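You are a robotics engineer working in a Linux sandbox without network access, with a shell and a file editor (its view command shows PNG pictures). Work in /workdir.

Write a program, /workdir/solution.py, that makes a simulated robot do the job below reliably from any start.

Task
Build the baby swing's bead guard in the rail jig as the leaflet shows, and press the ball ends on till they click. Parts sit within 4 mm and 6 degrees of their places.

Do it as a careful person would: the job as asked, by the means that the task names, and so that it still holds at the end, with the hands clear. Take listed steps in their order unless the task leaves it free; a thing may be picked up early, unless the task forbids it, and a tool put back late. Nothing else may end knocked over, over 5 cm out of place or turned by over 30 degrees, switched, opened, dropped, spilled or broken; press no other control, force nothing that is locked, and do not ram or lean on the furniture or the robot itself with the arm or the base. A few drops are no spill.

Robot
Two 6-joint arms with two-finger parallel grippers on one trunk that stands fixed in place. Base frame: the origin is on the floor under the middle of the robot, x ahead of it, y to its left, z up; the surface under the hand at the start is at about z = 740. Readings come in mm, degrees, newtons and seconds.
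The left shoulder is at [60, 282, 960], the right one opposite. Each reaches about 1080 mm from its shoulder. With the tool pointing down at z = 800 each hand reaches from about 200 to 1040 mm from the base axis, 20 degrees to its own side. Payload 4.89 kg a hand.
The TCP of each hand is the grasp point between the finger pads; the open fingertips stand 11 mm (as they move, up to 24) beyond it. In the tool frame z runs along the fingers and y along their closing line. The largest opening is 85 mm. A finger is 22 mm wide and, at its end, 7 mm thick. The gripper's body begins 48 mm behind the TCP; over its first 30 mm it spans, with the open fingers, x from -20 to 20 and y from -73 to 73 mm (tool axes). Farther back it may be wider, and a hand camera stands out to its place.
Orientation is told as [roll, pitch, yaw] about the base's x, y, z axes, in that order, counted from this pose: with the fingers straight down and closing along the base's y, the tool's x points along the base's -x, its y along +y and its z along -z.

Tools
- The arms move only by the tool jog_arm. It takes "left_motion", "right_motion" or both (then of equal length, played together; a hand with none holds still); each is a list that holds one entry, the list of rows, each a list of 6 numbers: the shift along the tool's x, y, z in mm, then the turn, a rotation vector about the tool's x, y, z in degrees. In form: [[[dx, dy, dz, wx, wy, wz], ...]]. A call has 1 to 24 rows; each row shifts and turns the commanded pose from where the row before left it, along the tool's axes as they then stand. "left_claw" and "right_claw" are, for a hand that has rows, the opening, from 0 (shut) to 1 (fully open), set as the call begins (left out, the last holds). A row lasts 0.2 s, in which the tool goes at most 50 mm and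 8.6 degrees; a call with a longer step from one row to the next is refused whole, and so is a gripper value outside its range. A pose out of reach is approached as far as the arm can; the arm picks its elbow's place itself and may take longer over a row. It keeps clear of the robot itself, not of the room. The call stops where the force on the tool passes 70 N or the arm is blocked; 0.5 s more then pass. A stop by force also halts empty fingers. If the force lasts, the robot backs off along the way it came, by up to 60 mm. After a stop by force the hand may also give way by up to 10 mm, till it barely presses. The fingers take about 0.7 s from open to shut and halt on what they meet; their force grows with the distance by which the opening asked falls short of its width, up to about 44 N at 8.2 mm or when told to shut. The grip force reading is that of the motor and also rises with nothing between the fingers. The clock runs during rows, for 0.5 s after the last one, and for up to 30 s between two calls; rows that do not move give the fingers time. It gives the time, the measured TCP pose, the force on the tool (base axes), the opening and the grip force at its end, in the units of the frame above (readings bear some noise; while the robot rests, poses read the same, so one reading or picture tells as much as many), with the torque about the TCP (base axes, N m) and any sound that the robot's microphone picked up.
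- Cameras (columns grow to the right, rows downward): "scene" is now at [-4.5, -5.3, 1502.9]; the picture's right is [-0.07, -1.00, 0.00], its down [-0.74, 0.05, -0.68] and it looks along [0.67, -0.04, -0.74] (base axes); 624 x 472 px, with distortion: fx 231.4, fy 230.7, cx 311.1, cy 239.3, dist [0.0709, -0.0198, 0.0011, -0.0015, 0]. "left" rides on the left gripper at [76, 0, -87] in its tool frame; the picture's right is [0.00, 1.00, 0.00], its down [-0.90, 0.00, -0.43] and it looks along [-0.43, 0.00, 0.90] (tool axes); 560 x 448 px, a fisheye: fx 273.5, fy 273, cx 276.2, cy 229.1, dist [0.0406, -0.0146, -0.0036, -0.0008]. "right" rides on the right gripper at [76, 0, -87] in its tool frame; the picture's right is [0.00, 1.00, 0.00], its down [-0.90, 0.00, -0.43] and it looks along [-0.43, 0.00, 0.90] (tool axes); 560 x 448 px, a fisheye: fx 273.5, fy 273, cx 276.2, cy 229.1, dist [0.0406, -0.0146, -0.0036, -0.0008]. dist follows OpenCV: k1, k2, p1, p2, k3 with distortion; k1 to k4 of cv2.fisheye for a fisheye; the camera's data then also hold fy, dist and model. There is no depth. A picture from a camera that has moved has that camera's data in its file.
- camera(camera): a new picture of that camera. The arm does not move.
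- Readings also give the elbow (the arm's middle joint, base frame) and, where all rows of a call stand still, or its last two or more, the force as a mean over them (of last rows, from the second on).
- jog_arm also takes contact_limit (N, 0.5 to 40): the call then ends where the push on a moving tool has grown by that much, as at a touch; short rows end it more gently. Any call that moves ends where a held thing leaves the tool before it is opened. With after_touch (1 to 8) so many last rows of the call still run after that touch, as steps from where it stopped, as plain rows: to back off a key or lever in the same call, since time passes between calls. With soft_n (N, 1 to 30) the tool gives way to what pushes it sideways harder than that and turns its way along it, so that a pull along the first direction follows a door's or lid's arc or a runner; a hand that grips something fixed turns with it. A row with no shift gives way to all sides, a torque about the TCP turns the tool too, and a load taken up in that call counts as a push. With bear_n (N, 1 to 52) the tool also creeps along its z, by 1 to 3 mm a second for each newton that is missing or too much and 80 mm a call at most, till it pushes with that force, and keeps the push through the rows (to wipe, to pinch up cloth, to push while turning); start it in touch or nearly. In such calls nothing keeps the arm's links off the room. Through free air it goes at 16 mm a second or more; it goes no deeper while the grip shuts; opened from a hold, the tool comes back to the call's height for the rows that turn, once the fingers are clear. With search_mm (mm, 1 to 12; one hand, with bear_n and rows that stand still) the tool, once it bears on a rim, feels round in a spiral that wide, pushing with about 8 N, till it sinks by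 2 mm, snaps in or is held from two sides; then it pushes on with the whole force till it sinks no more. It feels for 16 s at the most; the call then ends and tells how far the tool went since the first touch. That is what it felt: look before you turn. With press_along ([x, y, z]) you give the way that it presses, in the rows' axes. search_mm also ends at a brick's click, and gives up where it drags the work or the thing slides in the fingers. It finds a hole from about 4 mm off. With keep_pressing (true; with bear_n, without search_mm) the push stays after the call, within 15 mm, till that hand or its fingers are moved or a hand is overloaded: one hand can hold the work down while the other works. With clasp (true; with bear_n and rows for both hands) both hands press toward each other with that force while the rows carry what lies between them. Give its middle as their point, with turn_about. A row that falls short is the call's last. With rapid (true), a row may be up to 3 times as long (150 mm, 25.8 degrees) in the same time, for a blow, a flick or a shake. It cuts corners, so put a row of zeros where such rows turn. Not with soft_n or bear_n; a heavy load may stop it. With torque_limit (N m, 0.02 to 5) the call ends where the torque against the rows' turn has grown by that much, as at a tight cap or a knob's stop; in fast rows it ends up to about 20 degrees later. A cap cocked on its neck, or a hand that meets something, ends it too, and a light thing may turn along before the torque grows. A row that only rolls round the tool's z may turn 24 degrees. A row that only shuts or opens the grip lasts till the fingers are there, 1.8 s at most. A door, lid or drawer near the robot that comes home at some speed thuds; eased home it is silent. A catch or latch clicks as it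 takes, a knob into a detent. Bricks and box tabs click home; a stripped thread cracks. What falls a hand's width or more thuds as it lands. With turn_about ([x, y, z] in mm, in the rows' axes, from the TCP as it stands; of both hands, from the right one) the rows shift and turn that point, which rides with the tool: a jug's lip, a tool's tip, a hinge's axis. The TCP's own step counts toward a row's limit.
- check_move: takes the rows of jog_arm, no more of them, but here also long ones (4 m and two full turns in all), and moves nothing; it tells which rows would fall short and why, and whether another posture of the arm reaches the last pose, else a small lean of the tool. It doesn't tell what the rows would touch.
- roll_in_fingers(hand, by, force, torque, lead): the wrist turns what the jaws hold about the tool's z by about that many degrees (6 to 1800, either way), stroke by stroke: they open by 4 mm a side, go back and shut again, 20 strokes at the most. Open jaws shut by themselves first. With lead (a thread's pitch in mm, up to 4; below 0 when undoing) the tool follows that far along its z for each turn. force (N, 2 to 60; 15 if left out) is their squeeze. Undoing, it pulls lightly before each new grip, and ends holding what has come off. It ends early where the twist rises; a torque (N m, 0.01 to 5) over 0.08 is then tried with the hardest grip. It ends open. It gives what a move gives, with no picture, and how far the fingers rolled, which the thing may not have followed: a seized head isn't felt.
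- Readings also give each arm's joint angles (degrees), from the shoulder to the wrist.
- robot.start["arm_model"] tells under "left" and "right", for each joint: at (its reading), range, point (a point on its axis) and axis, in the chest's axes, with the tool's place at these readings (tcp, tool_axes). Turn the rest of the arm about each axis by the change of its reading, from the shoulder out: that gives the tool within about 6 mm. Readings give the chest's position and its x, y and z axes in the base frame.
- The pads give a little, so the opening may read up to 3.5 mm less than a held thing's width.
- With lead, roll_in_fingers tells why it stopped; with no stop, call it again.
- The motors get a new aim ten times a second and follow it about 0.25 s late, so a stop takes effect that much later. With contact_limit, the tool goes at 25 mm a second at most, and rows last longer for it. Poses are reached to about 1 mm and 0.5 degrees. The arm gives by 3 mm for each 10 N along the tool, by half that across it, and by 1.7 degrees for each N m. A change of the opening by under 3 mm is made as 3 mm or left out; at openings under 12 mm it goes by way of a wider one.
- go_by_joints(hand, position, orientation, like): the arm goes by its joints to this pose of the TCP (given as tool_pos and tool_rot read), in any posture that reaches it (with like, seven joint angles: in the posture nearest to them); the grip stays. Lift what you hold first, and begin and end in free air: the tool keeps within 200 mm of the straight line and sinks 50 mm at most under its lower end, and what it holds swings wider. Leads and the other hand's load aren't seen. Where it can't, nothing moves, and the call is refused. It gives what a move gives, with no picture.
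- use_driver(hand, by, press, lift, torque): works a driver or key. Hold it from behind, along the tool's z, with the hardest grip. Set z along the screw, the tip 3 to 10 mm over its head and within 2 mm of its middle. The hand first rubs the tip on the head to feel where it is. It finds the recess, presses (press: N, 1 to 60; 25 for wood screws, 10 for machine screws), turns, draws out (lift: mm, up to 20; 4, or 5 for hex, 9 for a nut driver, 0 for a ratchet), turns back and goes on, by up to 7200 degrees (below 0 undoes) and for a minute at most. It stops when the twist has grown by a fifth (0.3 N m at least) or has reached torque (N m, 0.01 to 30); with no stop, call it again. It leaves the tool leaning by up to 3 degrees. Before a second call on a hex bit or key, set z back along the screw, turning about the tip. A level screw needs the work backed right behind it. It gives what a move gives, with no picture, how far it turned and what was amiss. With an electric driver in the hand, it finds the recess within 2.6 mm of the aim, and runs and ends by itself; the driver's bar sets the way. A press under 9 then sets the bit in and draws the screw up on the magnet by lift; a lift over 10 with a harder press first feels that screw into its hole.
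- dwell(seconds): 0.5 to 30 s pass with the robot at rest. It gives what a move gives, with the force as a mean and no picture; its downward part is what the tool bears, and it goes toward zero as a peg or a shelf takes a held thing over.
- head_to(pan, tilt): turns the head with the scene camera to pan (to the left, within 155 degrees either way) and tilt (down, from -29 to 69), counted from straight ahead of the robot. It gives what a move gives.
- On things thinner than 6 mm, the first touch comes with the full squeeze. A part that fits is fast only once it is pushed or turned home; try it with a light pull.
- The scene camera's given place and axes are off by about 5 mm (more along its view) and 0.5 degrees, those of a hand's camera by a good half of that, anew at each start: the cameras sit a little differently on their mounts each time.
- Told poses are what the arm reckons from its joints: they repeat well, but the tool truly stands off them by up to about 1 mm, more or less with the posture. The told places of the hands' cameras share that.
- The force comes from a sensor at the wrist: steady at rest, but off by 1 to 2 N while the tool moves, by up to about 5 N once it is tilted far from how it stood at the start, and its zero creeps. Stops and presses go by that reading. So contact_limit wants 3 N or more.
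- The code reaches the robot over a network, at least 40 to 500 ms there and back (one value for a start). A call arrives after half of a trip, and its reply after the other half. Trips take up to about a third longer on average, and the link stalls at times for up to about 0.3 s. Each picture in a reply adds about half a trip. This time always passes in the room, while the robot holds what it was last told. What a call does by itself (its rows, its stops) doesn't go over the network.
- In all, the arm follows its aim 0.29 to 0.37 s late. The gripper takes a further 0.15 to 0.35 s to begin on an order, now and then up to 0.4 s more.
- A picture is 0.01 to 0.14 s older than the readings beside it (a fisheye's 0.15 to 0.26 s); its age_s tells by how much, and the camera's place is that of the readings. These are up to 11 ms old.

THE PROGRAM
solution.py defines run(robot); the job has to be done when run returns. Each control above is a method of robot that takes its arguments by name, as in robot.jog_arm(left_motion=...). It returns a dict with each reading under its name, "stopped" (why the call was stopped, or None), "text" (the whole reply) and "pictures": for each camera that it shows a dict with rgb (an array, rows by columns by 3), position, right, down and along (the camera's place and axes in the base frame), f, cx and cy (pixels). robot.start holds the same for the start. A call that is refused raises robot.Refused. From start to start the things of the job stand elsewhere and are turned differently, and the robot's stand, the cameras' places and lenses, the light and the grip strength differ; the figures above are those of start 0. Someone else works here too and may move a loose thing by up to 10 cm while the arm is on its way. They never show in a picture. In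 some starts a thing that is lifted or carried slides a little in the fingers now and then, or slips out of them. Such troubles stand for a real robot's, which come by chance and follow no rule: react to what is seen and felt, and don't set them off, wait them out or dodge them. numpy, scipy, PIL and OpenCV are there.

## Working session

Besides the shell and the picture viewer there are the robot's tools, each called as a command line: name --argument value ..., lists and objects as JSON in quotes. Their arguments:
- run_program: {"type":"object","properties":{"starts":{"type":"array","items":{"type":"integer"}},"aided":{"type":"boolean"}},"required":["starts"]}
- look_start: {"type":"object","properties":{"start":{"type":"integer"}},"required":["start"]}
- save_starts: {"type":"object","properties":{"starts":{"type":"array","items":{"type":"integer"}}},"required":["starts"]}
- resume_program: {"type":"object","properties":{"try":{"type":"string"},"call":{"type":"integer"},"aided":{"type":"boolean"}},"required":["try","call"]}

Start 0 reads:
t: 0.0
left_tool_pos: [700.2, 286.8, 989.6]
left_tool_rot: [0.0, -0.1, 0.0]
left_ft_force: [0.0, 0.0, 0.0]
left_moment: [0.0, 0.0, 0.0]
left_finger_gap: 85.1
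left_finger_force: 0.1
left_joint angles: [-0.1, 23.1, 0.0, 84.7, 107.8, 90.0, -0.1]
left_elbow: [225.8, 413.0, 1351.0]
right_tool_pos: [660.3, -246.3, 1003.2]
right_tool_rot: [0.0, 0.0, 0.0]
right_ft_force: [0.0, 0.0, 0.0]
right_moment: [0.0, 0.0, 0.0]
right_finger_gap: 85.1
right_finger_force: 0.0
right_joint angles: [3.7, 18.7, 0.0, 88.7, 107.4, 90.0, 3.7]
right_elbow: [196.0, -404.1, 1362.2]
chest position: [0.0, -0.1, 960.0]
chest axes: [[1.0, 0.0, 0.0], [0.0, 1.0, 0.0], [0.0, 0.0, 1.0]]
head pan, tilt: [-3.8, 47.5]
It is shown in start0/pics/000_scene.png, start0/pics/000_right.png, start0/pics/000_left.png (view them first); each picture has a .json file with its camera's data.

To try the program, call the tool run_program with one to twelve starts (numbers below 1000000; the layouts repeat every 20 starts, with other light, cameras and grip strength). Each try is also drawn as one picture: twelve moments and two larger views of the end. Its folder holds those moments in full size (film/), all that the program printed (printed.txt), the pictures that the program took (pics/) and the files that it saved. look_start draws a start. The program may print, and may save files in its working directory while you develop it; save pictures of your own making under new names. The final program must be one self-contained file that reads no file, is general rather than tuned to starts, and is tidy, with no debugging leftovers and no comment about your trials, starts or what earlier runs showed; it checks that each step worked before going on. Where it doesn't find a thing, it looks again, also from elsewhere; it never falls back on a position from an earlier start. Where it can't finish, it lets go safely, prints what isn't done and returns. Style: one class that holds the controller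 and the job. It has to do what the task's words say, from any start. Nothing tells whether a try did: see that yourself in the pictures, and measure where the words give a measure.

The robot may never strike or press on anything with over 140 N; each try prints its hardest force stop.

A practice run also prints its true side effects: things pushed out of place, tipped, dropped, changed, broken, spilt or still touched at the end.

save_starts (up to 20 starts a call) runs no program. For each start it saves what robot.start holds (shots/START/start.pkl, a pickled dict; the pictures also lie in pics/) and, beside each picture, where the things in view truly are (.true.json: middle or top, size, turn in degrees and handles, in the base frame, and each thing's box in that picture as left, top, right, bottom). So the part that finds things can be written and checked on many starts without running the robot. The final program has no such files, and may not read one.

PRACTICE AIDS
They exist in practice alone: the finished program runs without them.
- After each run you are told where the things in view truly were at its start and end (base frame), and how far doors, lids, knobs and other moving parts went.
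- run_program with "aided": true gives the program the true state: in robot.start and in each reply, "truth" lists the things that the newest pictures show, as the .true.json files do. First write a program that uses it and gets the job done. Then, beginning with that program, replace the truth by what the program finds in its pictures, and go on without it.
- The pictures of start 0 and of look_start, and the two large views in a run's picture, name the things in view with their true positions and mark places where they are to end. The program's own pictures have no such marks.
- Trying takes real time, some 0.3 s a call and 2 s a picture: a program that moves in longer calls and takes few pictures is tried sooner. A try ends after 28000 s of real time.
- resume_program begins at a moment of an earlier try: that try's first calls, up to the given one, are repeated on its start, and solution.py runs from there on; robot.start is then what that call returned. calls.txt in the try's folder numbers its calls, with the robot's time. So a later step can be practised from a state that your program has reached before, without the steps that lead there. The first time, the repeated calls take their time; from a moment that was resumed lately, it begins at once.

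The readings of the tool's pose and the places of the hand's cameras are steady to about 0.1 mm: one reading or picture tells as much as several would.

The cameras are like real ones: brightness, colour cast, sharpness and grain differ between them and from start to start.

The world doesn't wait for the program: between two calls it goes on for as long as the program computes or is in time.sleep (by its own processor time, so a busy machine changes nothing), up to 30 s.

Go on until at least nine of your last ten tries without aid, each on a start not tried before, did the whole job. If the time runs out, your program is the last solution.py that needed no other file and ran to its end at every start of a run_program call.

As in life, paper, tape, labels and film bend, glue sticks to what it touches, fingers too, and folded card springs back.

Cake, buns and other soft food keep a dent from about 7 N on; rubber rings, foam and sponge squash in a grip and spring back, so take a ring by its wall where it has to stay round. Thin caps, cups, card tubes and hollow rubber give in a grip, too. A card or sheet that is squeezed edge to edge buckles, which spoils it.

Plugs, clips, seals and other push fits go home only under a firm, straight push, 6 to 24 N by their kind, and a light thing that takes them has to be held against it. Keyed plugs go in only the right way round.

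```bash
cd /workdir; ls -laR . | head -50; cat start0/pics/*.json
```

```text
.:
total 16
drwxr-xr-x  4 agent agent 4096 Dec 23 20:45 .
drwxr-xr-x 22 root  root  4096 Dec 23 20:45 ..
drwxr-xr-x  2 agent agent 4096 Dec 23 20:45 pics
drwxr-xr-x  3 agent agent 4096 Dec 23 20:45 start0

./pics:
total 8
drwxr-xr-x 2 agent agent 4096 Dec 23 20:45 .
drwxr-xr-x 4 agent agent 4096 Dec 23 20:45 ..

./start0:
total 12
drwxr-xr-x 3 agent agent 4096 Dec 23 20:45 .
drwxr-xr-x 4 agent agent 4096 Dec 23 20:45 ..
drwxr-xr-x 2 agent agent 4096 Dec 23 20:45 pics

./start0/pics:
total 1080
drwxr-xr-x 2 agent agent   4096 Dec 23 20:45 .
drwxr-xr-x 3 agent agent   4096 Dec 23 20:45 ..
-rw-r--r-- 1 agent agent    271 Jan  1  1970 000_left.json
-rw-r--r-- 1 agent agent 342194 Jan  1  1970 000_left.png
-rw-r--r-- 1 agent agent    267 Jan  1  1970 000_right.json
-rw-r--r-- 1 agent agent 331998 Jan  1  1970 000_right.png
-rw-r--r-- 1 agent agent    274 Jan  1  1970 000_scene.json
-rw-r--r-- 1 agent agent 402447 Jan  1  1970 000_scene.png
{"position": [624.0, 286.6, 1075.8], "right": [0.0011, 1.0, 0.0001], "down": [0.9022, -0.001, 0.4314], "along": [0.4314, -0.0003, -0.9022], "f": 273.5, "cx": 276.2, "cy": 229.1, "fy": 273.0, "dist": [0.0406, -0.0146, -0.0036, -0.0008], "model": "fisheye", "age_s": 0.231}{"position": [584.7, -246.1, 1090.0], "right": [0.0006, 1.0, 0.0], "down": [0.903, -0.0006, 0.4296], "along": [0.4296, -0.0002, -0.903], "f": 273.5, "cx": 276.2, "cy": 229.1, "fy": 273.0, "dist": [0.0406, -0.0146, -0.0036, -0.0008], "model": "fisheye", "age_s": 0.23}{"position": [-4.5, -5.3, 1502.9], "right": [-0.0654, -0.9979, 0.0], "down": [-0.7357, 0.0482, -0.6756], "along": [0.6742, -0.0442, -0.7372], "f": 231.4, "cx": 311.1, "cy": 239.3, "fy": 230.7, "dist": [0.0709, -0.0198, 0.0011, -0.0015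, 0], "model": "radial", "age_s": 0.025}
```

View /workdir/start0/pics/000_scene.png

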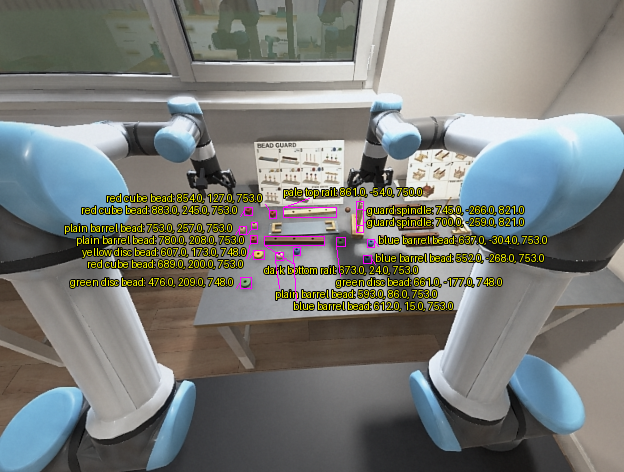

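View /workdir/start0/pics/000_right.png

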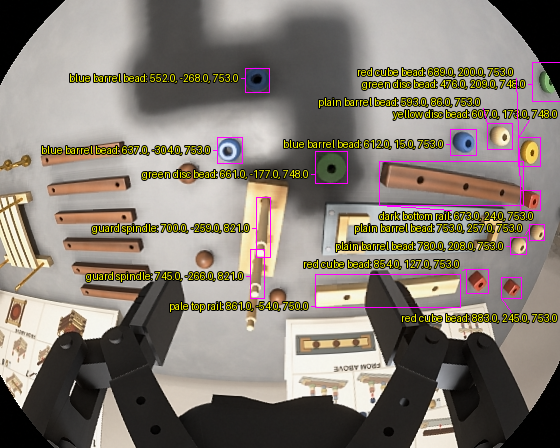

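View /workdir/start0/pics/000_left.png

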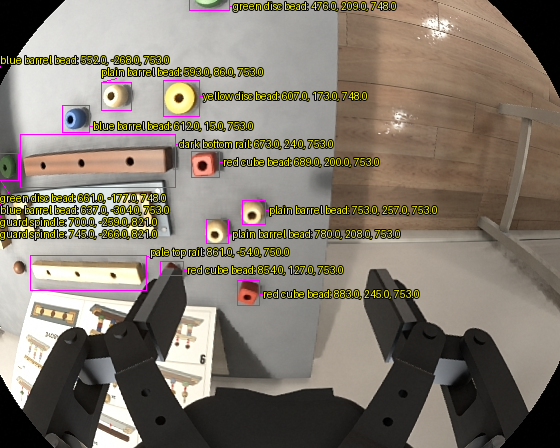

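save_starts --starts '[0,1,2,3,4,5,6,7,8,9,10,11,12,13,14,15,16,17,18,19]'

```text
shots/0: start.pkl, pics/000_scene.true.json, pics/000_right.true.json, pics/000_left.true.json
shots/1: start.pkl, pics/000_scene.true.json, pics/000_right.true.json, pics/000_left.true.json
shots/2: start.pkl, pics/000_scene.true.json, pics/000_right.true.json, pics/000_left.true.json
shots/3: start.pkl, pics/000_scene.true.json, pics/000_right.true.json, pics/000_left.true.json
shots/4: start.pkl, pics/000_scene.true.json, pics/000_right.true.json, pics/000_left.true.json
shots/5: start.pkl, pics/000_scene.true.json, pics/000_right.true.json, pics/000_left.true.json
shots/6: start.pkl, pics/000_scene.true.json, pics/000_right.true.json, pics/000_left.true.json
shots/7: start.pkl, pics/000_scene.true.json, pics/000_right.true.json, pics/000_left.true.json
shots/8: start.pkl, pics/000_scene.true.json, pics/000_right.true.json, pics/000_left.true.json
shots/9: start.pkl, pics/000_scene.true.json, pics/000_right.true.json, pics/000_left.true.json
shots/10: start.pkl, pics/000_scene.true.json, pics/000_right.true.json, pics/000_left.true.json
shots/11: start.pkl, pics/000_scene.true.json, pics/000_right.true.json, pics/000_left.true.json
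shots/12: start.pkl, pics/000_scene.true.json, pics/000_right.true.json, pics/000_left.true.json
shots/13: start.pkl, pics/000_scene.true.json, pics/000_right.true.json, pics/000_left.true.json
shots/14: start.pkl, pics/000_scene.true.json, pics/000_right.true.json, pics/000_left.true.json
shots/15: start.pkl, pics/000_scene.true.json, pics/000_right.true.json, pics/000_left.true.json
shots/16: start.pkl, pics/000_scene.true.json, pics/000_right.true.json, pics/000_left.true.json
shots/17: start.pkl, pics/000_scene.true.json, pics/000_right.true.json, pics/000_left.true.json
shots/18: start.pkl, pics/000_scene.true.json, pics/000_right.true.json, pics/000_left.true.json
shots/19: start.pkl, pics/000_scene.true.json, pics/000_right.true.json, pics/000_left.true.json
```

```bash
cd /workdir; ls -R shots | head -40; nproc; free -g; python3 -c "import cv2, scipy, numpy; print(cv2.__version__, scipy.__version__, numpy.__version__)"; pip list 2>/dev/null
```

```text
shots:
0
1
10
11
12
13
14
15
16
17
18
19
2
3
4
5
6
7
8
9

shots/0:
pics
start.pkl

shots/0/pics:
000_left.json
000_left.png
000_left.true.json
000_right.json
000_right.png
000_right.true.json
000_scene.json
000_scene.png
000_scene.true.json

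shots/1:
pics
start.pkl
2
               total        used        free      shared  buff/cache   available
Mem:               3           0           3           0           0           3
Swap:              0           0           0
4.12.0 1.16.1 2.3.5
```

```bash
cd /workdir; cat shots/0/pics/000_scene.true.json; echo; cat shots/0/pics/000_right.true.json; echo; python3 -c "
import pickle
d=pickle.load(open('shots/0/start.pkl','rb'))
for k,v in d.items():
    if k=='pictures':
        for c,p in v.items(): print(c,{a:(b if a!='rgb' else b.shape) for a,b in p.items()})
    else: print(k,':',v)
"
```

```text
{"time_s": 0.0, "things": [{"name": "dark bottom rail", "centre": [673.0, 24.0, 753.0], "size": [260.0, 30.0, 26.0], "yaw": -93.0, "tilt": 0, "foot_top_z": [740.0, 766.0], "box": [264, 236, 324, 245]}, {"name": "green disc bead", "centre": [661.0, -177.0, 748.0], "size": [39.0, 39.0, 16.0], "yaw": 57.0, "tilt": 0, "foot_top_z": [740.0, 756.0], "box": [336, 237, 345, 246]}, {"name": "blue barrel bead", "centre": [637.0, -304.0, 753.0], "size": [29.0, 29.0, 26.0], "yaw": -110.0, "tilt": 0, "foot_top_z": [740.0, 766.0], "box": [367, 239, 374, 247]}, {"name": "green disc bead", "centre": [476.0, 209.0, 748.0], "size": [39.0, 39.0, 16.0], "yaw": 24.0, "tilt": 0, "foot_top_z": [740.0, 756.0], "box": [240, 277, 251, 288]}, {"name": "plain barrel bead", "centre": [753.0, 257.0, 753.0], "size": [29.0, 29.0, 26.0], "yaw": 1.0, "tilt": 0, "foot_top_z": [740.0, 766.0], "box": [239, 226, 246, 234]}, {"name": "yellow disc bead", "centre": [607.0, 173.0, 748.0], "size": [39.0, 39.0, 16.0], "yaw": 5.0, "tilt": 0, "foot_top_z": [740.0, 756.0], "box": [253, 250, 264, 259]}, {"name": "plain barrel bead", "centre": [593.0, 86.0, 753.0], "size": [29.0, 29.0, 26.0], "yaw": 28.0, "tilt":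 0, "foot_top_z": [740.0, 766.0], "box": [275, 252, 283, 260]}, {"name": "red cube bead", "centre": [854.0, 127.0, 753.0], "size": [26.0, 26.0, 26.0], "yaw": 47.0, "tilt": 0, "foot_top_z": [740.0, 766.0], "box": [269, 210, 276, 218]}, {"name": "plain barrel bead", "centre": [780.0, 208.0, 753.0], "size": [29.0, 29.0, 26.0], "yaw": 65.0, "tilt": 0, "foot_top_z": [740.0, 766.0], "box": [251, 222, 257, 229]}, {"name": "red cube bead", "centre": [883.0, 245.0, 753.0], "size": [26.0, 26.0, 26.0], "yaw": 68.0, "tilt": 0, "foot_top_z": [740.0, 766.0], "box": [244, 207, 252, 215]}, {"name": "blue barrel bead", "centre": [612.0, 15.0, 753.0], "size": [29.0, 29.0, 26.0], "yaw": -100.0, "tilt": 0, "foot_top_z": [740.0, 766.0], "box": [293, 247, 300, 255]}, {"name": "red cube bead", "centre": [689.0, 200.0, 753.0], "size": [26.0, 26.0, 26.0], "yaw": 93.0, "tilt": 0, "foot_top_z": [740.0, 766.0], "box": [250, 235, 257, 243]}, {"name": "blue barrel bead", "centre": [552.0, -268.0, 753.0], "size": [29.0, 29.0, 26.0], "yaw": 64.0, "tilt": 0, "foot_top_z": [740.0, 766.0], "box": [363, 255, 371, 263]}, {"name": "pale top rail", "centre": [861.0, -54.0, 750.0], "size": [260.0, 30.0, 20.0], "yaw": -88.0, "tilt": 0, "foot_top_z": [740.0, 760.0], "box": [283, 207, 336, 217]}, {"name": "guard spindle", "centre": [700.0, -259.0, 821.0], "size": [10.0, 10.0, 147.0], "yaw": -99.0, "tilt": 0, "foot_top_z": [748.0, 895.0], "box": [356, 209, 363, 232]}, {"name": "guard spindle", "centre": [745.0, -266.0, 821.0], "size": [10.0, 10.0, 147.0], "yaw": -99.0, "tilt": 0, "foot_top_z": [748.0, 895.0], "box": [356, 201, 363, 225]}]}
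{"time_s": 0.0, "things": [{"name": "dark bottom rail", "centre": [673.0, 24.0, 753.0], "size": [260.0, 30.0, 26.0], "yaw": -93.0, "tilt": 0, "foot_top_z": [740.0, 766.0], "box": [379, 161, 523, 205]}, {"name": "green disc bead", "centre": [661.0, -177.0, 748.0], "size": [39.0, 39.0, 16.0], "yaw": 57.0, "tilt": 0, "foot_top_z": [740.0, 756.0], "box": [315, 151, 347, 183]}, {"name": "blue barrel bead", "centre": [637.0, -304.0, 753.0], "size": [29.0, 29.0, 26.0], "yaw": -110.0, "tilt": 0, "foot_top_z": [740.0, 766.0], "box": [217, 137, 242, 163]}, {"name": "green disc bead", "centre": [476.0, 209.0, 748.0], "size": [39.0, 39.0, 16.0], "yaw": 24.0, "tilt": 0, "foot_top_z": [740.0, 756.0], "box": [532, 62, 561, 101]}, {"name": "plain barrel bead", "centre": [753.0, 257.0, 753.0], "size": [29.0, 29.0, 26.0], "yaw": 1.0, "tilt": 0, "foot_top_z": [740.0, 766.0], "box": [529, 224, 544, 240]}, {"name": "yellow disc bead", "centre": [607.0, 173.0, 748.0], "size": [39.0, 39.0, 16.0], "yaw": 5.0, "tilt": 0, "foot_top_z": [740.0, 756.0], "box": [518, 137, 540, 166]}, {"name": "plain barrel bead", "centre": [593.0, 86.0, 753.0], "size": [29.0, 29.0, 26.0], "yaw": 28.0, "tilt": 0, "foot_top_z": [740.0, 766.0], "box": [487, 123, 512, 149]}, {"name": "red cube bead", "centre": [854.0, 127.0, 753.0], "size": [26.0, 26.0, 26.0], "yaw": 47.0, "tilt": 0, "foot_top_z": [740.0, 766.0], "box": [466, 269, 488, 293]}, {"name": "plain barrel bead", "centre": [780.0, 208.0, 753.0], "size": [29.0, 29.0, 26.0], "yaw": 65.0, "tilt": 0, "foot_top_z": [740.0, 766.0], "box": [510, 237, 526, 254]}, {"name": "red cube bead", "centre": [883.0, 245.0, 753.0], "size": [26.0, 26.0, 26.0], "yaw": 68.0, "tilt": 0, "foot_top_z": [740.0, 766.0], "box": [501, 277, 521, 298]}, {"name": "blue barrel bead", "centre":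 [612.0, 15.0, 753.0], "size": [29.0, 29.0, 26.0], "yaw": -100.0, "tilt": 0, "foot_top_z": [740.0, 766.0], "box": [450, 129, 476, 155]}, {"name": "red cube bead", "centre": [689.0, 200.0, 753.0], "size": [26.0, 26.0, 26.0], "yaw": 93.0, "tilt": 0, "foot_top_z": [740.0, 766.0], "box": [520, 190, 540, 210]}, {"name": "blue barrel bead", "centre": [552.0, -268.0, 753.0], "size": [29.0, 29.0, 26.0], "yaw": 64.0, "tilt": 0, "foot_top_z": [740.0, 766.0], "box": [245, 68, 269, 92]}, {"name": "pale top rail", "centre": [861.0, -54.0, 750.0], "size": [260.0, 30.0, 20.0], "yaw": -88.0, "tilt": 0, "foot_top_z": [740.0, 760.0], "box": [315, 274, 460, 307]}, {"name": "guard spindle", "centre": [700.0, -259.0, 821.0], "size": [10.0, 10.0, 147.0], "yaw": -99.0, "tilt": 0, "foot_top_z": [748.0, 895.0], "box": [256, 197, 270, 257]}, {"name": "guard spindle", "centre": [745.0, -266.0, 821.0], "size": [10.0, 10.0, 147.0], "yaw": -99.0, "tilt": 0, "foot_top_z": [748.0, 895.0], "box": [250, 249, 264, 298]}]}
stopped : None
text : t: 0.0
left_tool_pos: [700.2, 286.8, 989.6]
left_tool_rot: [0.0, -0.1, 0.0]
left_ft_force: [0.0, 0.0, 0.0]
left_moment: [0.0, 0.0, 0.0]
left_finger_gap: 85.1
left_finger_force: 0.1
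left_joint angles: [-0.1, 23.1, 0.0, 84.7, 107.8, 90.0, -0.1]
left_elbow: [225.8, 413.0, 1351.0]
right_tool_pos: [660.3, -246.3, 1003.2]
right_tool_rot: [0.0, 0.0, 0.0]
right_ft_force: [0.0, 0.0, 0.0]
right_moment: [0.0, 0.0, 0.0]
right_finger_gap: 85.1
right_finger_force: 0.0
right_joint angles: [3.7, 18.7, 0.0, 88.7, 107.4, 90.0, 3.7]
right_elbow: [196.0, -404.1, 1362.2]
chest position: [0.0, -0.1, 960.0]
chest axes: [[1.0, 0.0, 0.0], [0.0, 1.0, 0.0], [0.0, 0.0, 1.0]]
head pan, tilt: [-3.8, 47.5]
t : 0.0
left_tool_pos : [700.2, 286.8, 989.6]
left_tool_rot : [0.0, -0.1, 0.0]
left_ft_force : [0.0, 0.0, 0.0]
left_moment : [0.0, 0.0, 0.0]
left_finger_gap : 85.1
left_finger_force : 0.1
left_joint angles : [-0.1, 23.1, 0.0, 84.7, 107.8, 90.0, -0.1]
left_elbow : [225.8, 413.0, 1351.0]
right_tool_pos : [660.3, -246.3, 1003.2]
right_tool_rot : [0.0, 0.0, 0.0]
right_ft_force : [0.0, 0.0, 0.0]
right_moment : [0.0, 0.0, 0.0]
right_finger_gap : 85.1
right_finger_force : 0.0
right_joint angles : [3.7, 18.7, 0.0, 88.7, 107.4, 90.0, 3.7]
right_elbow : [196.0, -404.1, 1362.2]
chest position : [0.0, -0.1, 960.0]
chest axes : [[1.0, 0.0, 0.0], [0.0, 1.0, 0.0], [0.0, 0.0, 1.0]]
head pan, tilt : [-3.8, 47.5]
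scene {'position': array([  -4.5,   -5.3, 1502.9]), 'right': array([-0.0654, -0.9979,  0.    ]), 'down': array([-0.7357,  0.0482, -0.6756]), 'along': array([ 0.6742, -0.0442, -0.7372]), 'f': 231.4, 'cx': 311.1, 'cy': 239.3, 'fy': 230.7, 'dist': array([ 0.0709, -0.0198,  0.0011, -0.0015,  0.    ]), 'model': 'radial', 'age_s': 0.025, 'rgb': (472, 624, 3)}
right {'position': array([ 584.7, -246.1, 1090. ]), 'right': array([6.e-04, 1.e+00, 0.e+00]), 'down': array([ 9.030e-01, -6.000e-04,  4.296e-01]), 'along': array([ 4.296e-01, -2.000e-04, -9.030e-01]), 'f': 273.5, 'cx': 276.2, 'cy': 229.1, 'fy': 273.0, 'dist': array([ 0.0406, -0.0146, -0.0036, -0.0008]), 'model': 'fisheye', 'age_s': 0.23, 'rgb': (448, 560, 3)}
left {'position': array([ 624. ,  286.6, 1075.8]), 'right': array([1.1e-03, 1.0e+00, 1.0e-04]), 'down': array([ 0.9022, -0.001 ,  0.4314]), 'along': array([ 4.314e-01, -3.000e-04, -9.022e-01]), 'f': 273.5, 'cx': 276.2, 'cy': 229.1, 'fy': 273.0, 'dist': array([ 0.0406, -0.0146, -0.0036, -0.0008]), 'model': 'fisheye', 'age_s': 0.231, 'rgb': (448, 560, 3)}
arm_model : {'left': {'at': [-0.06, 23.06, 0.0, 84.7, 107.84, 90.0, -0.08], 'range': [[-170.0, 170.0], [-95.0, 112.0], [0.0, 0.0], [2.0, 164.0], [-66.0, 273.0], [-170.0, 170.0], [-175.0, 175.0]], 'point': [[60.0, 420.0, 0.0], [60.2, 282.0, 0.0], [60.2, 282.0, 0.0], [226.5, 413.2, 391.0], [599.8, 413.6, 271.5], [599.9, 286.6, 271.5], [700.1, 286.7, 171.6]], 'axis': [[0.0, 0.0, -1.0], [-0.0011, 1.0, 0.0], [0.0, 0.0, 0.0], [-0.0011, 1.0, 0.0], [0.0011, -1.0, 0.0], [1.0, 0.0011, 0.0015], [-0.0015, 0.0, 1.0]], 'slides': [False, False, False, False, False, False, False], 'tcp': [700.3, 286.7, 29.6], 'tool_axes': [[-1.0, 0.0003, -0.0015], [0.0003, 1.0, 0.0], [0.0015, 0.0, -1.0]]}, 'right': {'at': [3.75, 18.73, 0.0, 88.68, 107.38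, 90.01, 3.73], 'range': [[-170.0, 170.0], [-95.0, 112.0], [0.0, 0.0], [2.0, 164.0], [-66.0, 273.0], [-170.0, 170.0], [-175.0, 175.0]], 'point': [[60.0, -420.0, 0.0], [51.0, -282.3, 0.0], [51.0, -282.3, 0.0], [195.7, -404.1, 402.5], [569.0, -379.6, 285.2], [560.6, -252.9, 285.2], [660.4, -246.4, 185.1]], 'axis': [[0.0, 0.0, 1.0], [-0.0654, 0.9979, 0.0], [0.0, 0.0, 0.0], [-0.0654, 0.9979, 0.0], [0.0654, -0.9979, 0.0], [-0.9979, -0.0654, 0.0006], [-0.0006, -0.0002, -1.0]], 'slides': [False, False, False, False, False, False, False], 'tcp': [660.3, -246.4, 43.1], 'tool_axes': [[-1.0, -0.0003, 0.0006], [-0.0003, 1.0, -0.0002], [-0.0006, -0.0002, -1.0]]}}
```

```bash
cd /workdir; python3 -c "
import cv2
im=cv2.imread('shots/0/pics/000_scene.png')
c=im[130:300,220:490]
cv2.imwrite('v.png',cv2.resize(c,None,fx=5,fy=5,interpolation=cv2.INTER_CUBIC))
im=cv2.imread('shots/0/pics/000_right.png')
cv2.imwrite('v2.png',cv2.resize(im[::-1,::-1],None,fx=2.5,fy=2.5,interpolation=cv2.INTER_CUBIC))
"
```

```text
(no output)
```

View /workdir/v.png

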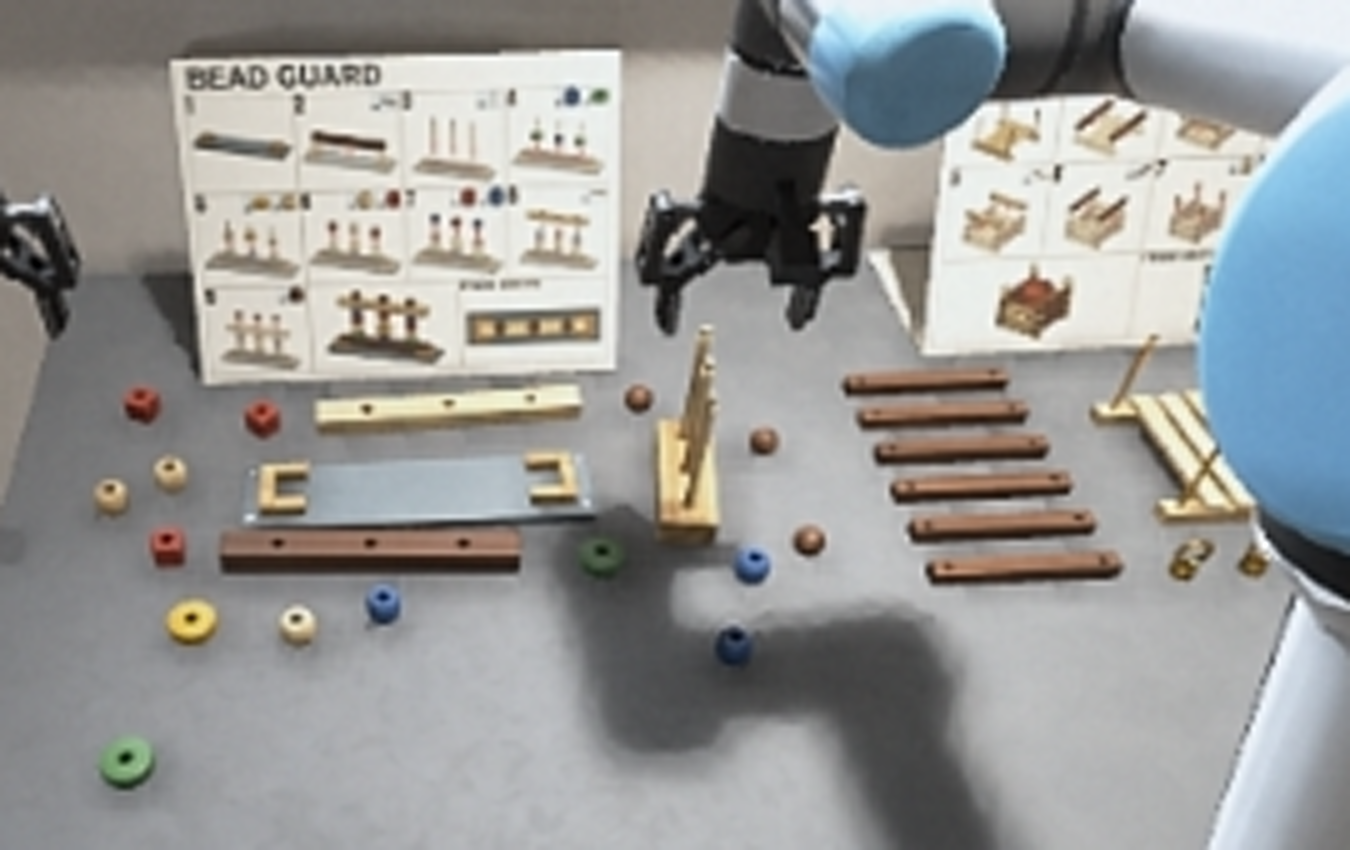

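View /workdir/v2.png

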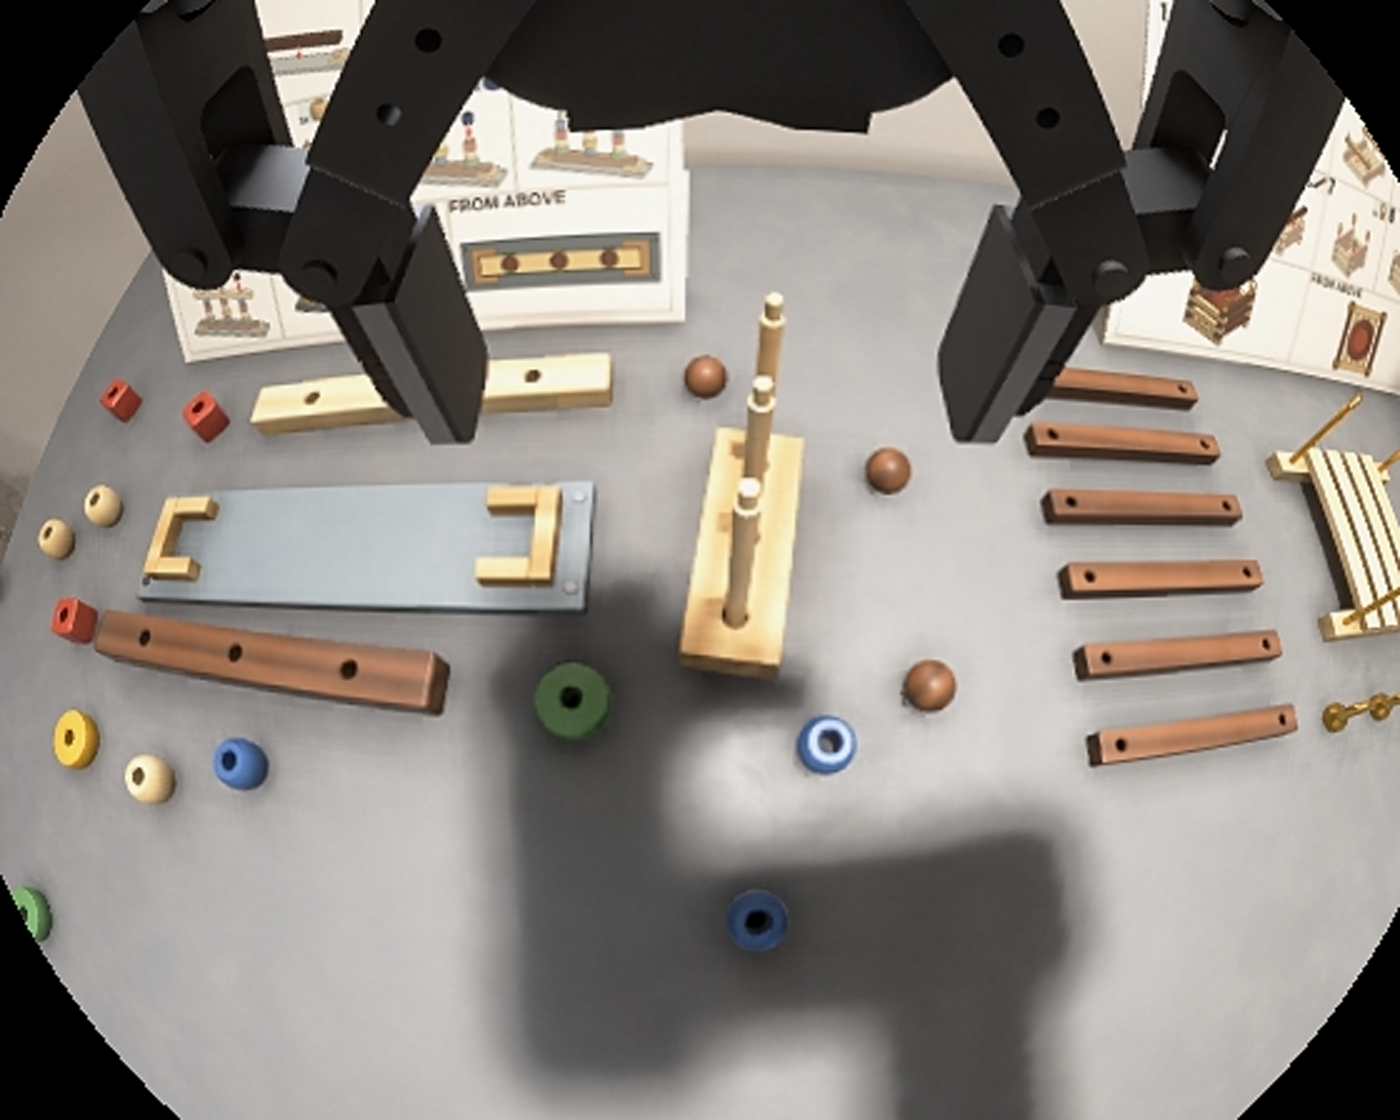

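```bash
cd /workdir; python3 -c "
import cv2, numpy as np
for g in range(4):
    ims=[]
    for s in range(g*5,g*5+5):
        im=cv2.imread(f'shots/{s}/pics/000_scene.png')
        c=im[110:330,150:480]
        c=cv2.resize(c,None,fx=2.5,fy=2.5,interpolation=cv2.INTER_CUBIC)
        cv2.putText(c,str(s),(10,30),0,1,(0,0,255),2)
        ims.append(c)
    ims.append(np.zeros_like(ims[0]))
    cv2.imwrite(f'm{g}.png',np.vstack([np.hstack(ims[i*2:i*2+2]) for i in range(3)]))
"
```

```text
(no output)
```

View /workdir/m0.png

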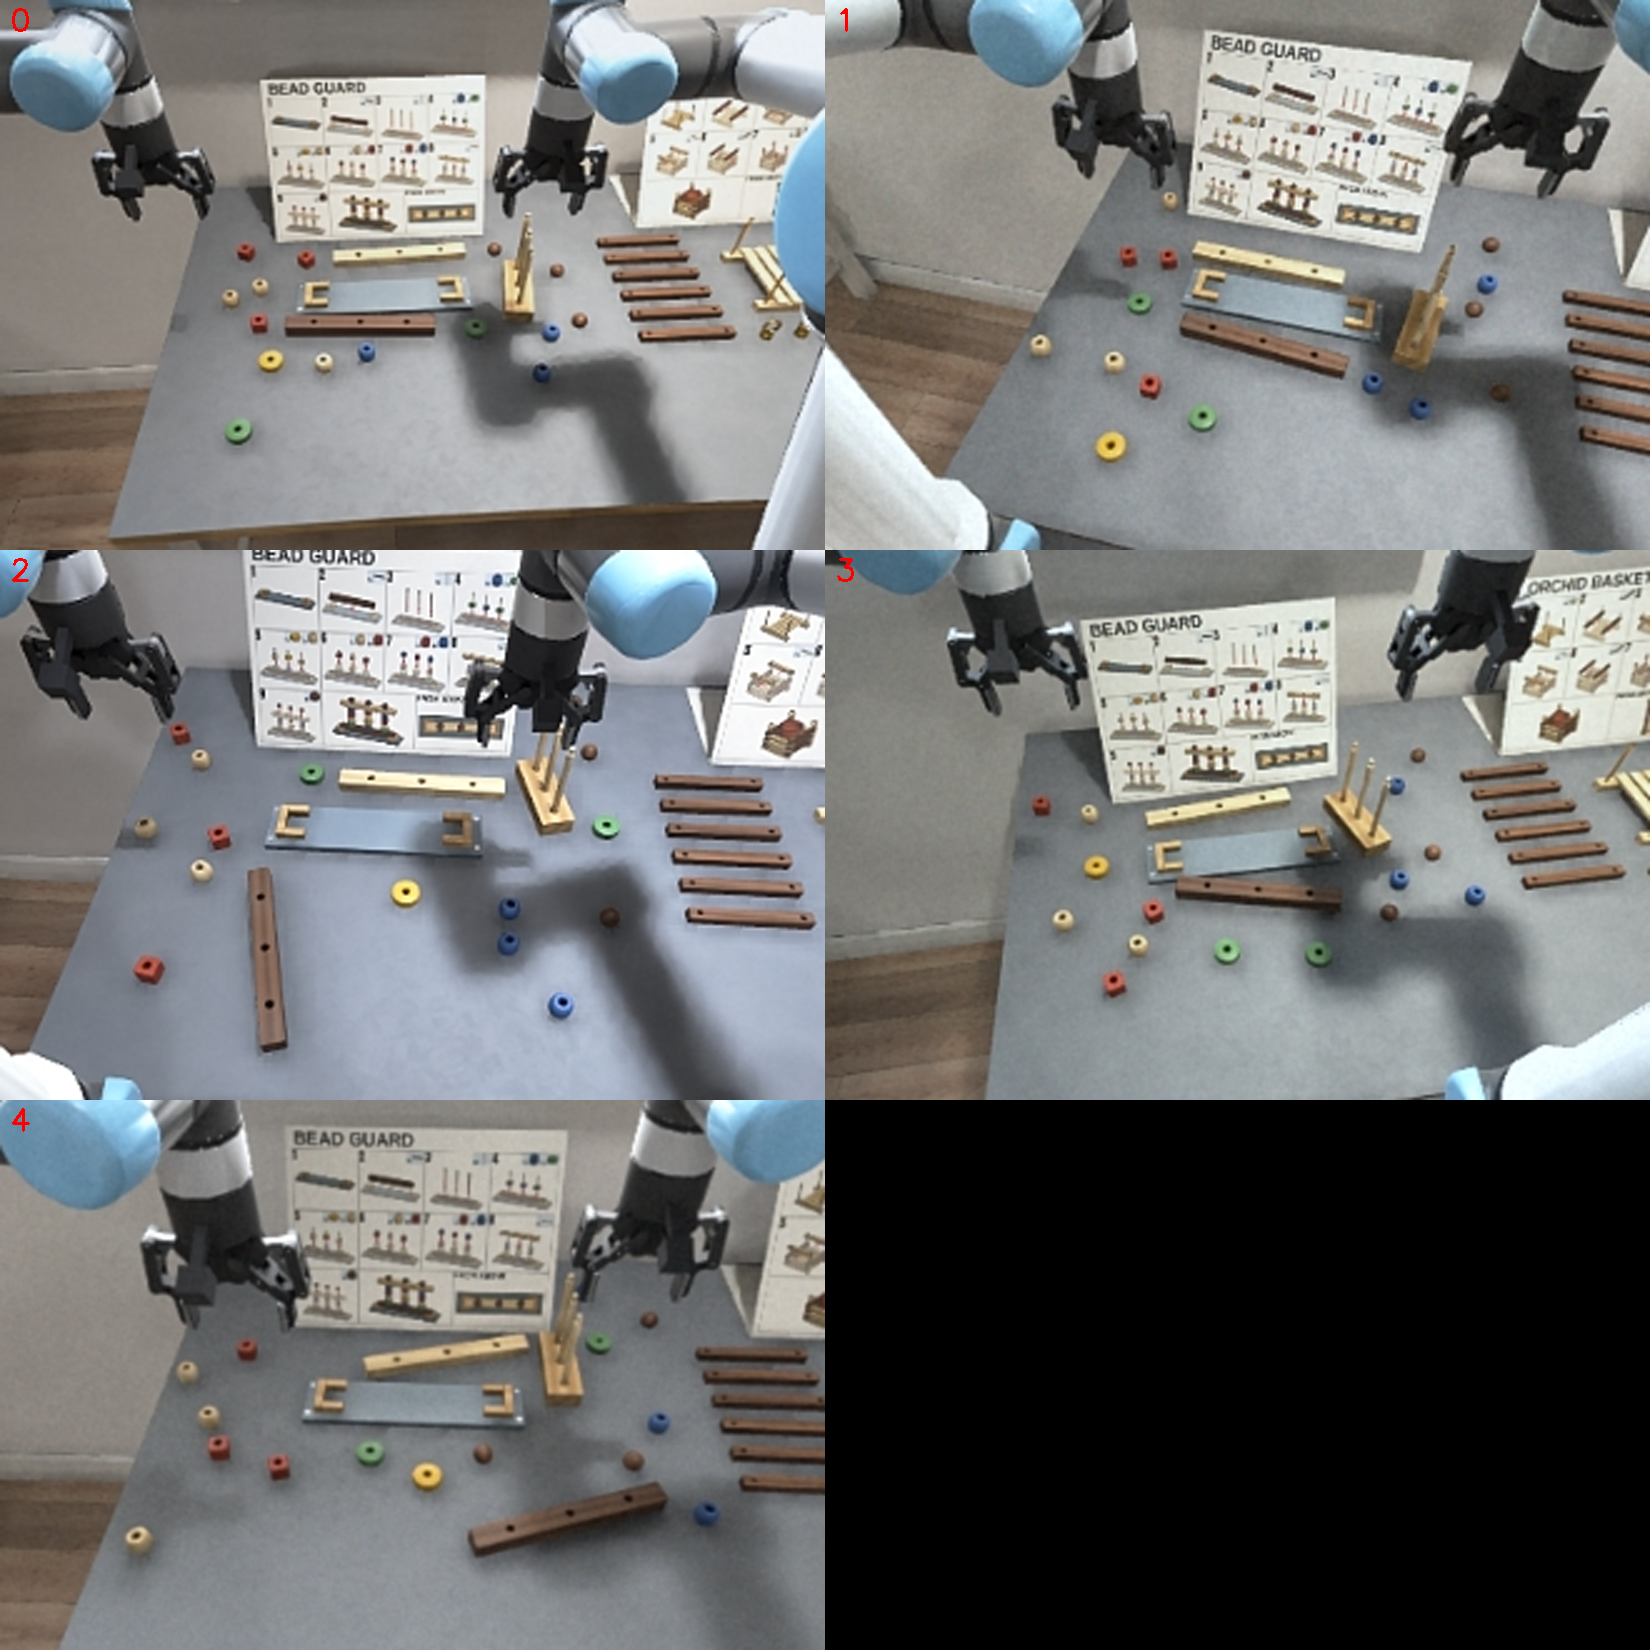

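View /workdir/m1.png

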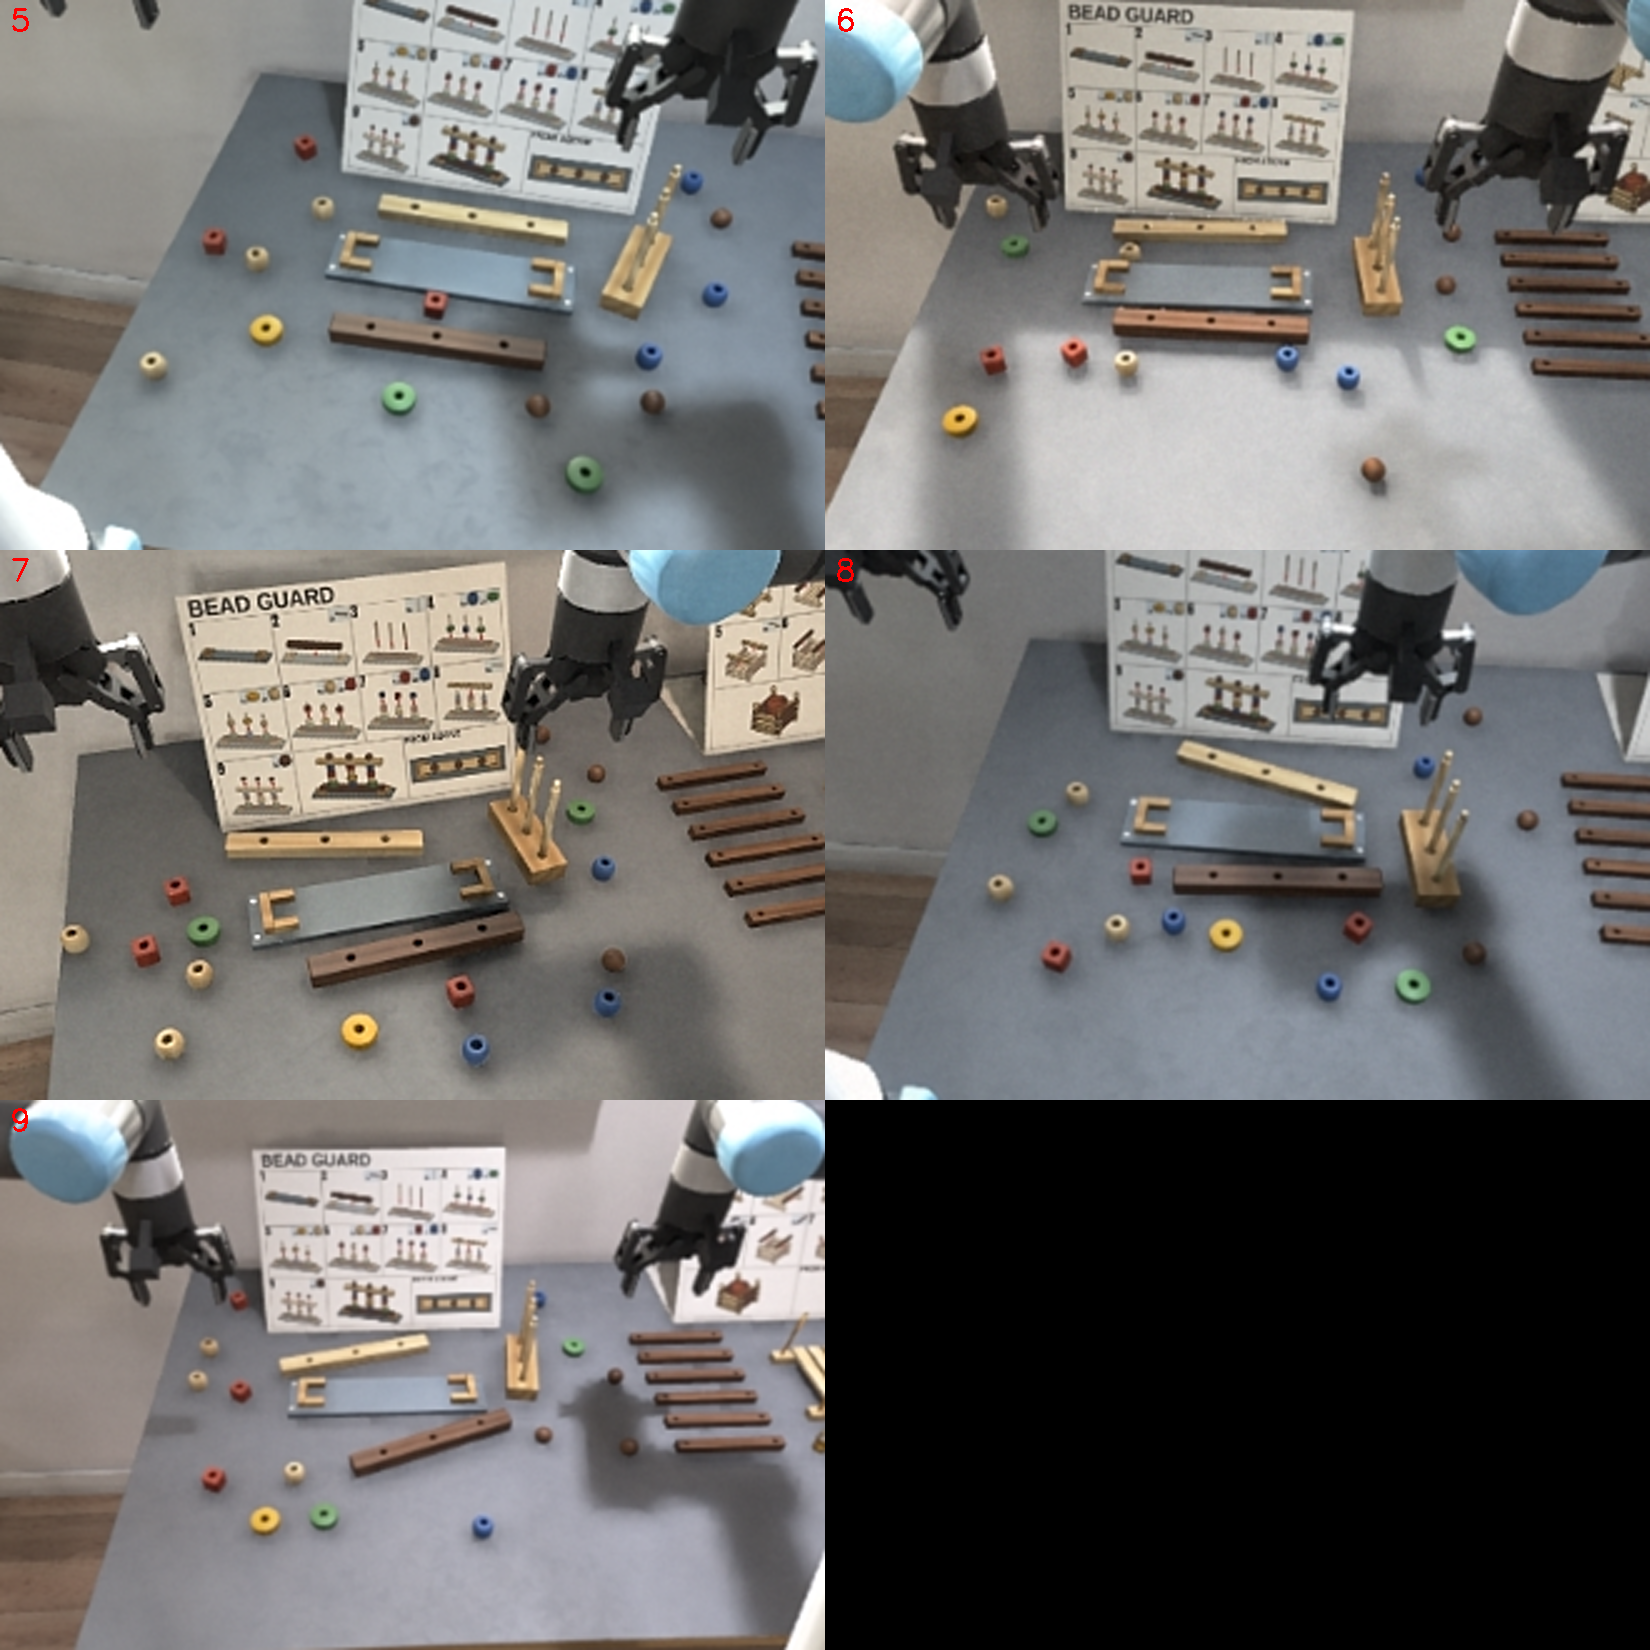

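look_start --start 1

```text
t: 0.0
left_tool_pos: [555.2, 298.4, 1000.9]
left_tool_rot: [0.0, -0.1, 0.0]
left_ft_force: [0.0, 0.0, 0.0]
left_moment: [0.0, 0.0, 0.0]
left_finger_gap: 85.1
left_finger_force: 0.0
left_joint angles: [-1.4, 3.5, 0.0, 107.6, 111.2, 90.0, -1.5]
left_elbow: [86.0, 414.0, 1384.0]
right_tool_pos: [593.5, -150.9, 1046.0]
right_tool_rot: [0.0, 0.1, 0.0]
right_ft_force: [0.0, 0.0, 0.0]
right_moment: [0.0, 0.0, 0.0]
right_finger_gap: 85.1
right_finger_force: 0.0
right_joint angles: [13.8, 13.6, 0.0, 89.0, 102.5, 90.0, 13.8]
right_elbow: [155.0, -389.1, 1373.0]
chest position: [-0.1, -0.0, 959.9]
chest axes: [[1.0, 0.0, 0.0], [0.0, 1.0, 0.0], [0.0, 0.0, 1.0]]
head pan, tilt: [13.8, 52.7]
pictures: runs/002_start1/pics/000_scene.png, runs/002_start1/pics/000_right.png, runs/002_start1/pics/000_left.png
```

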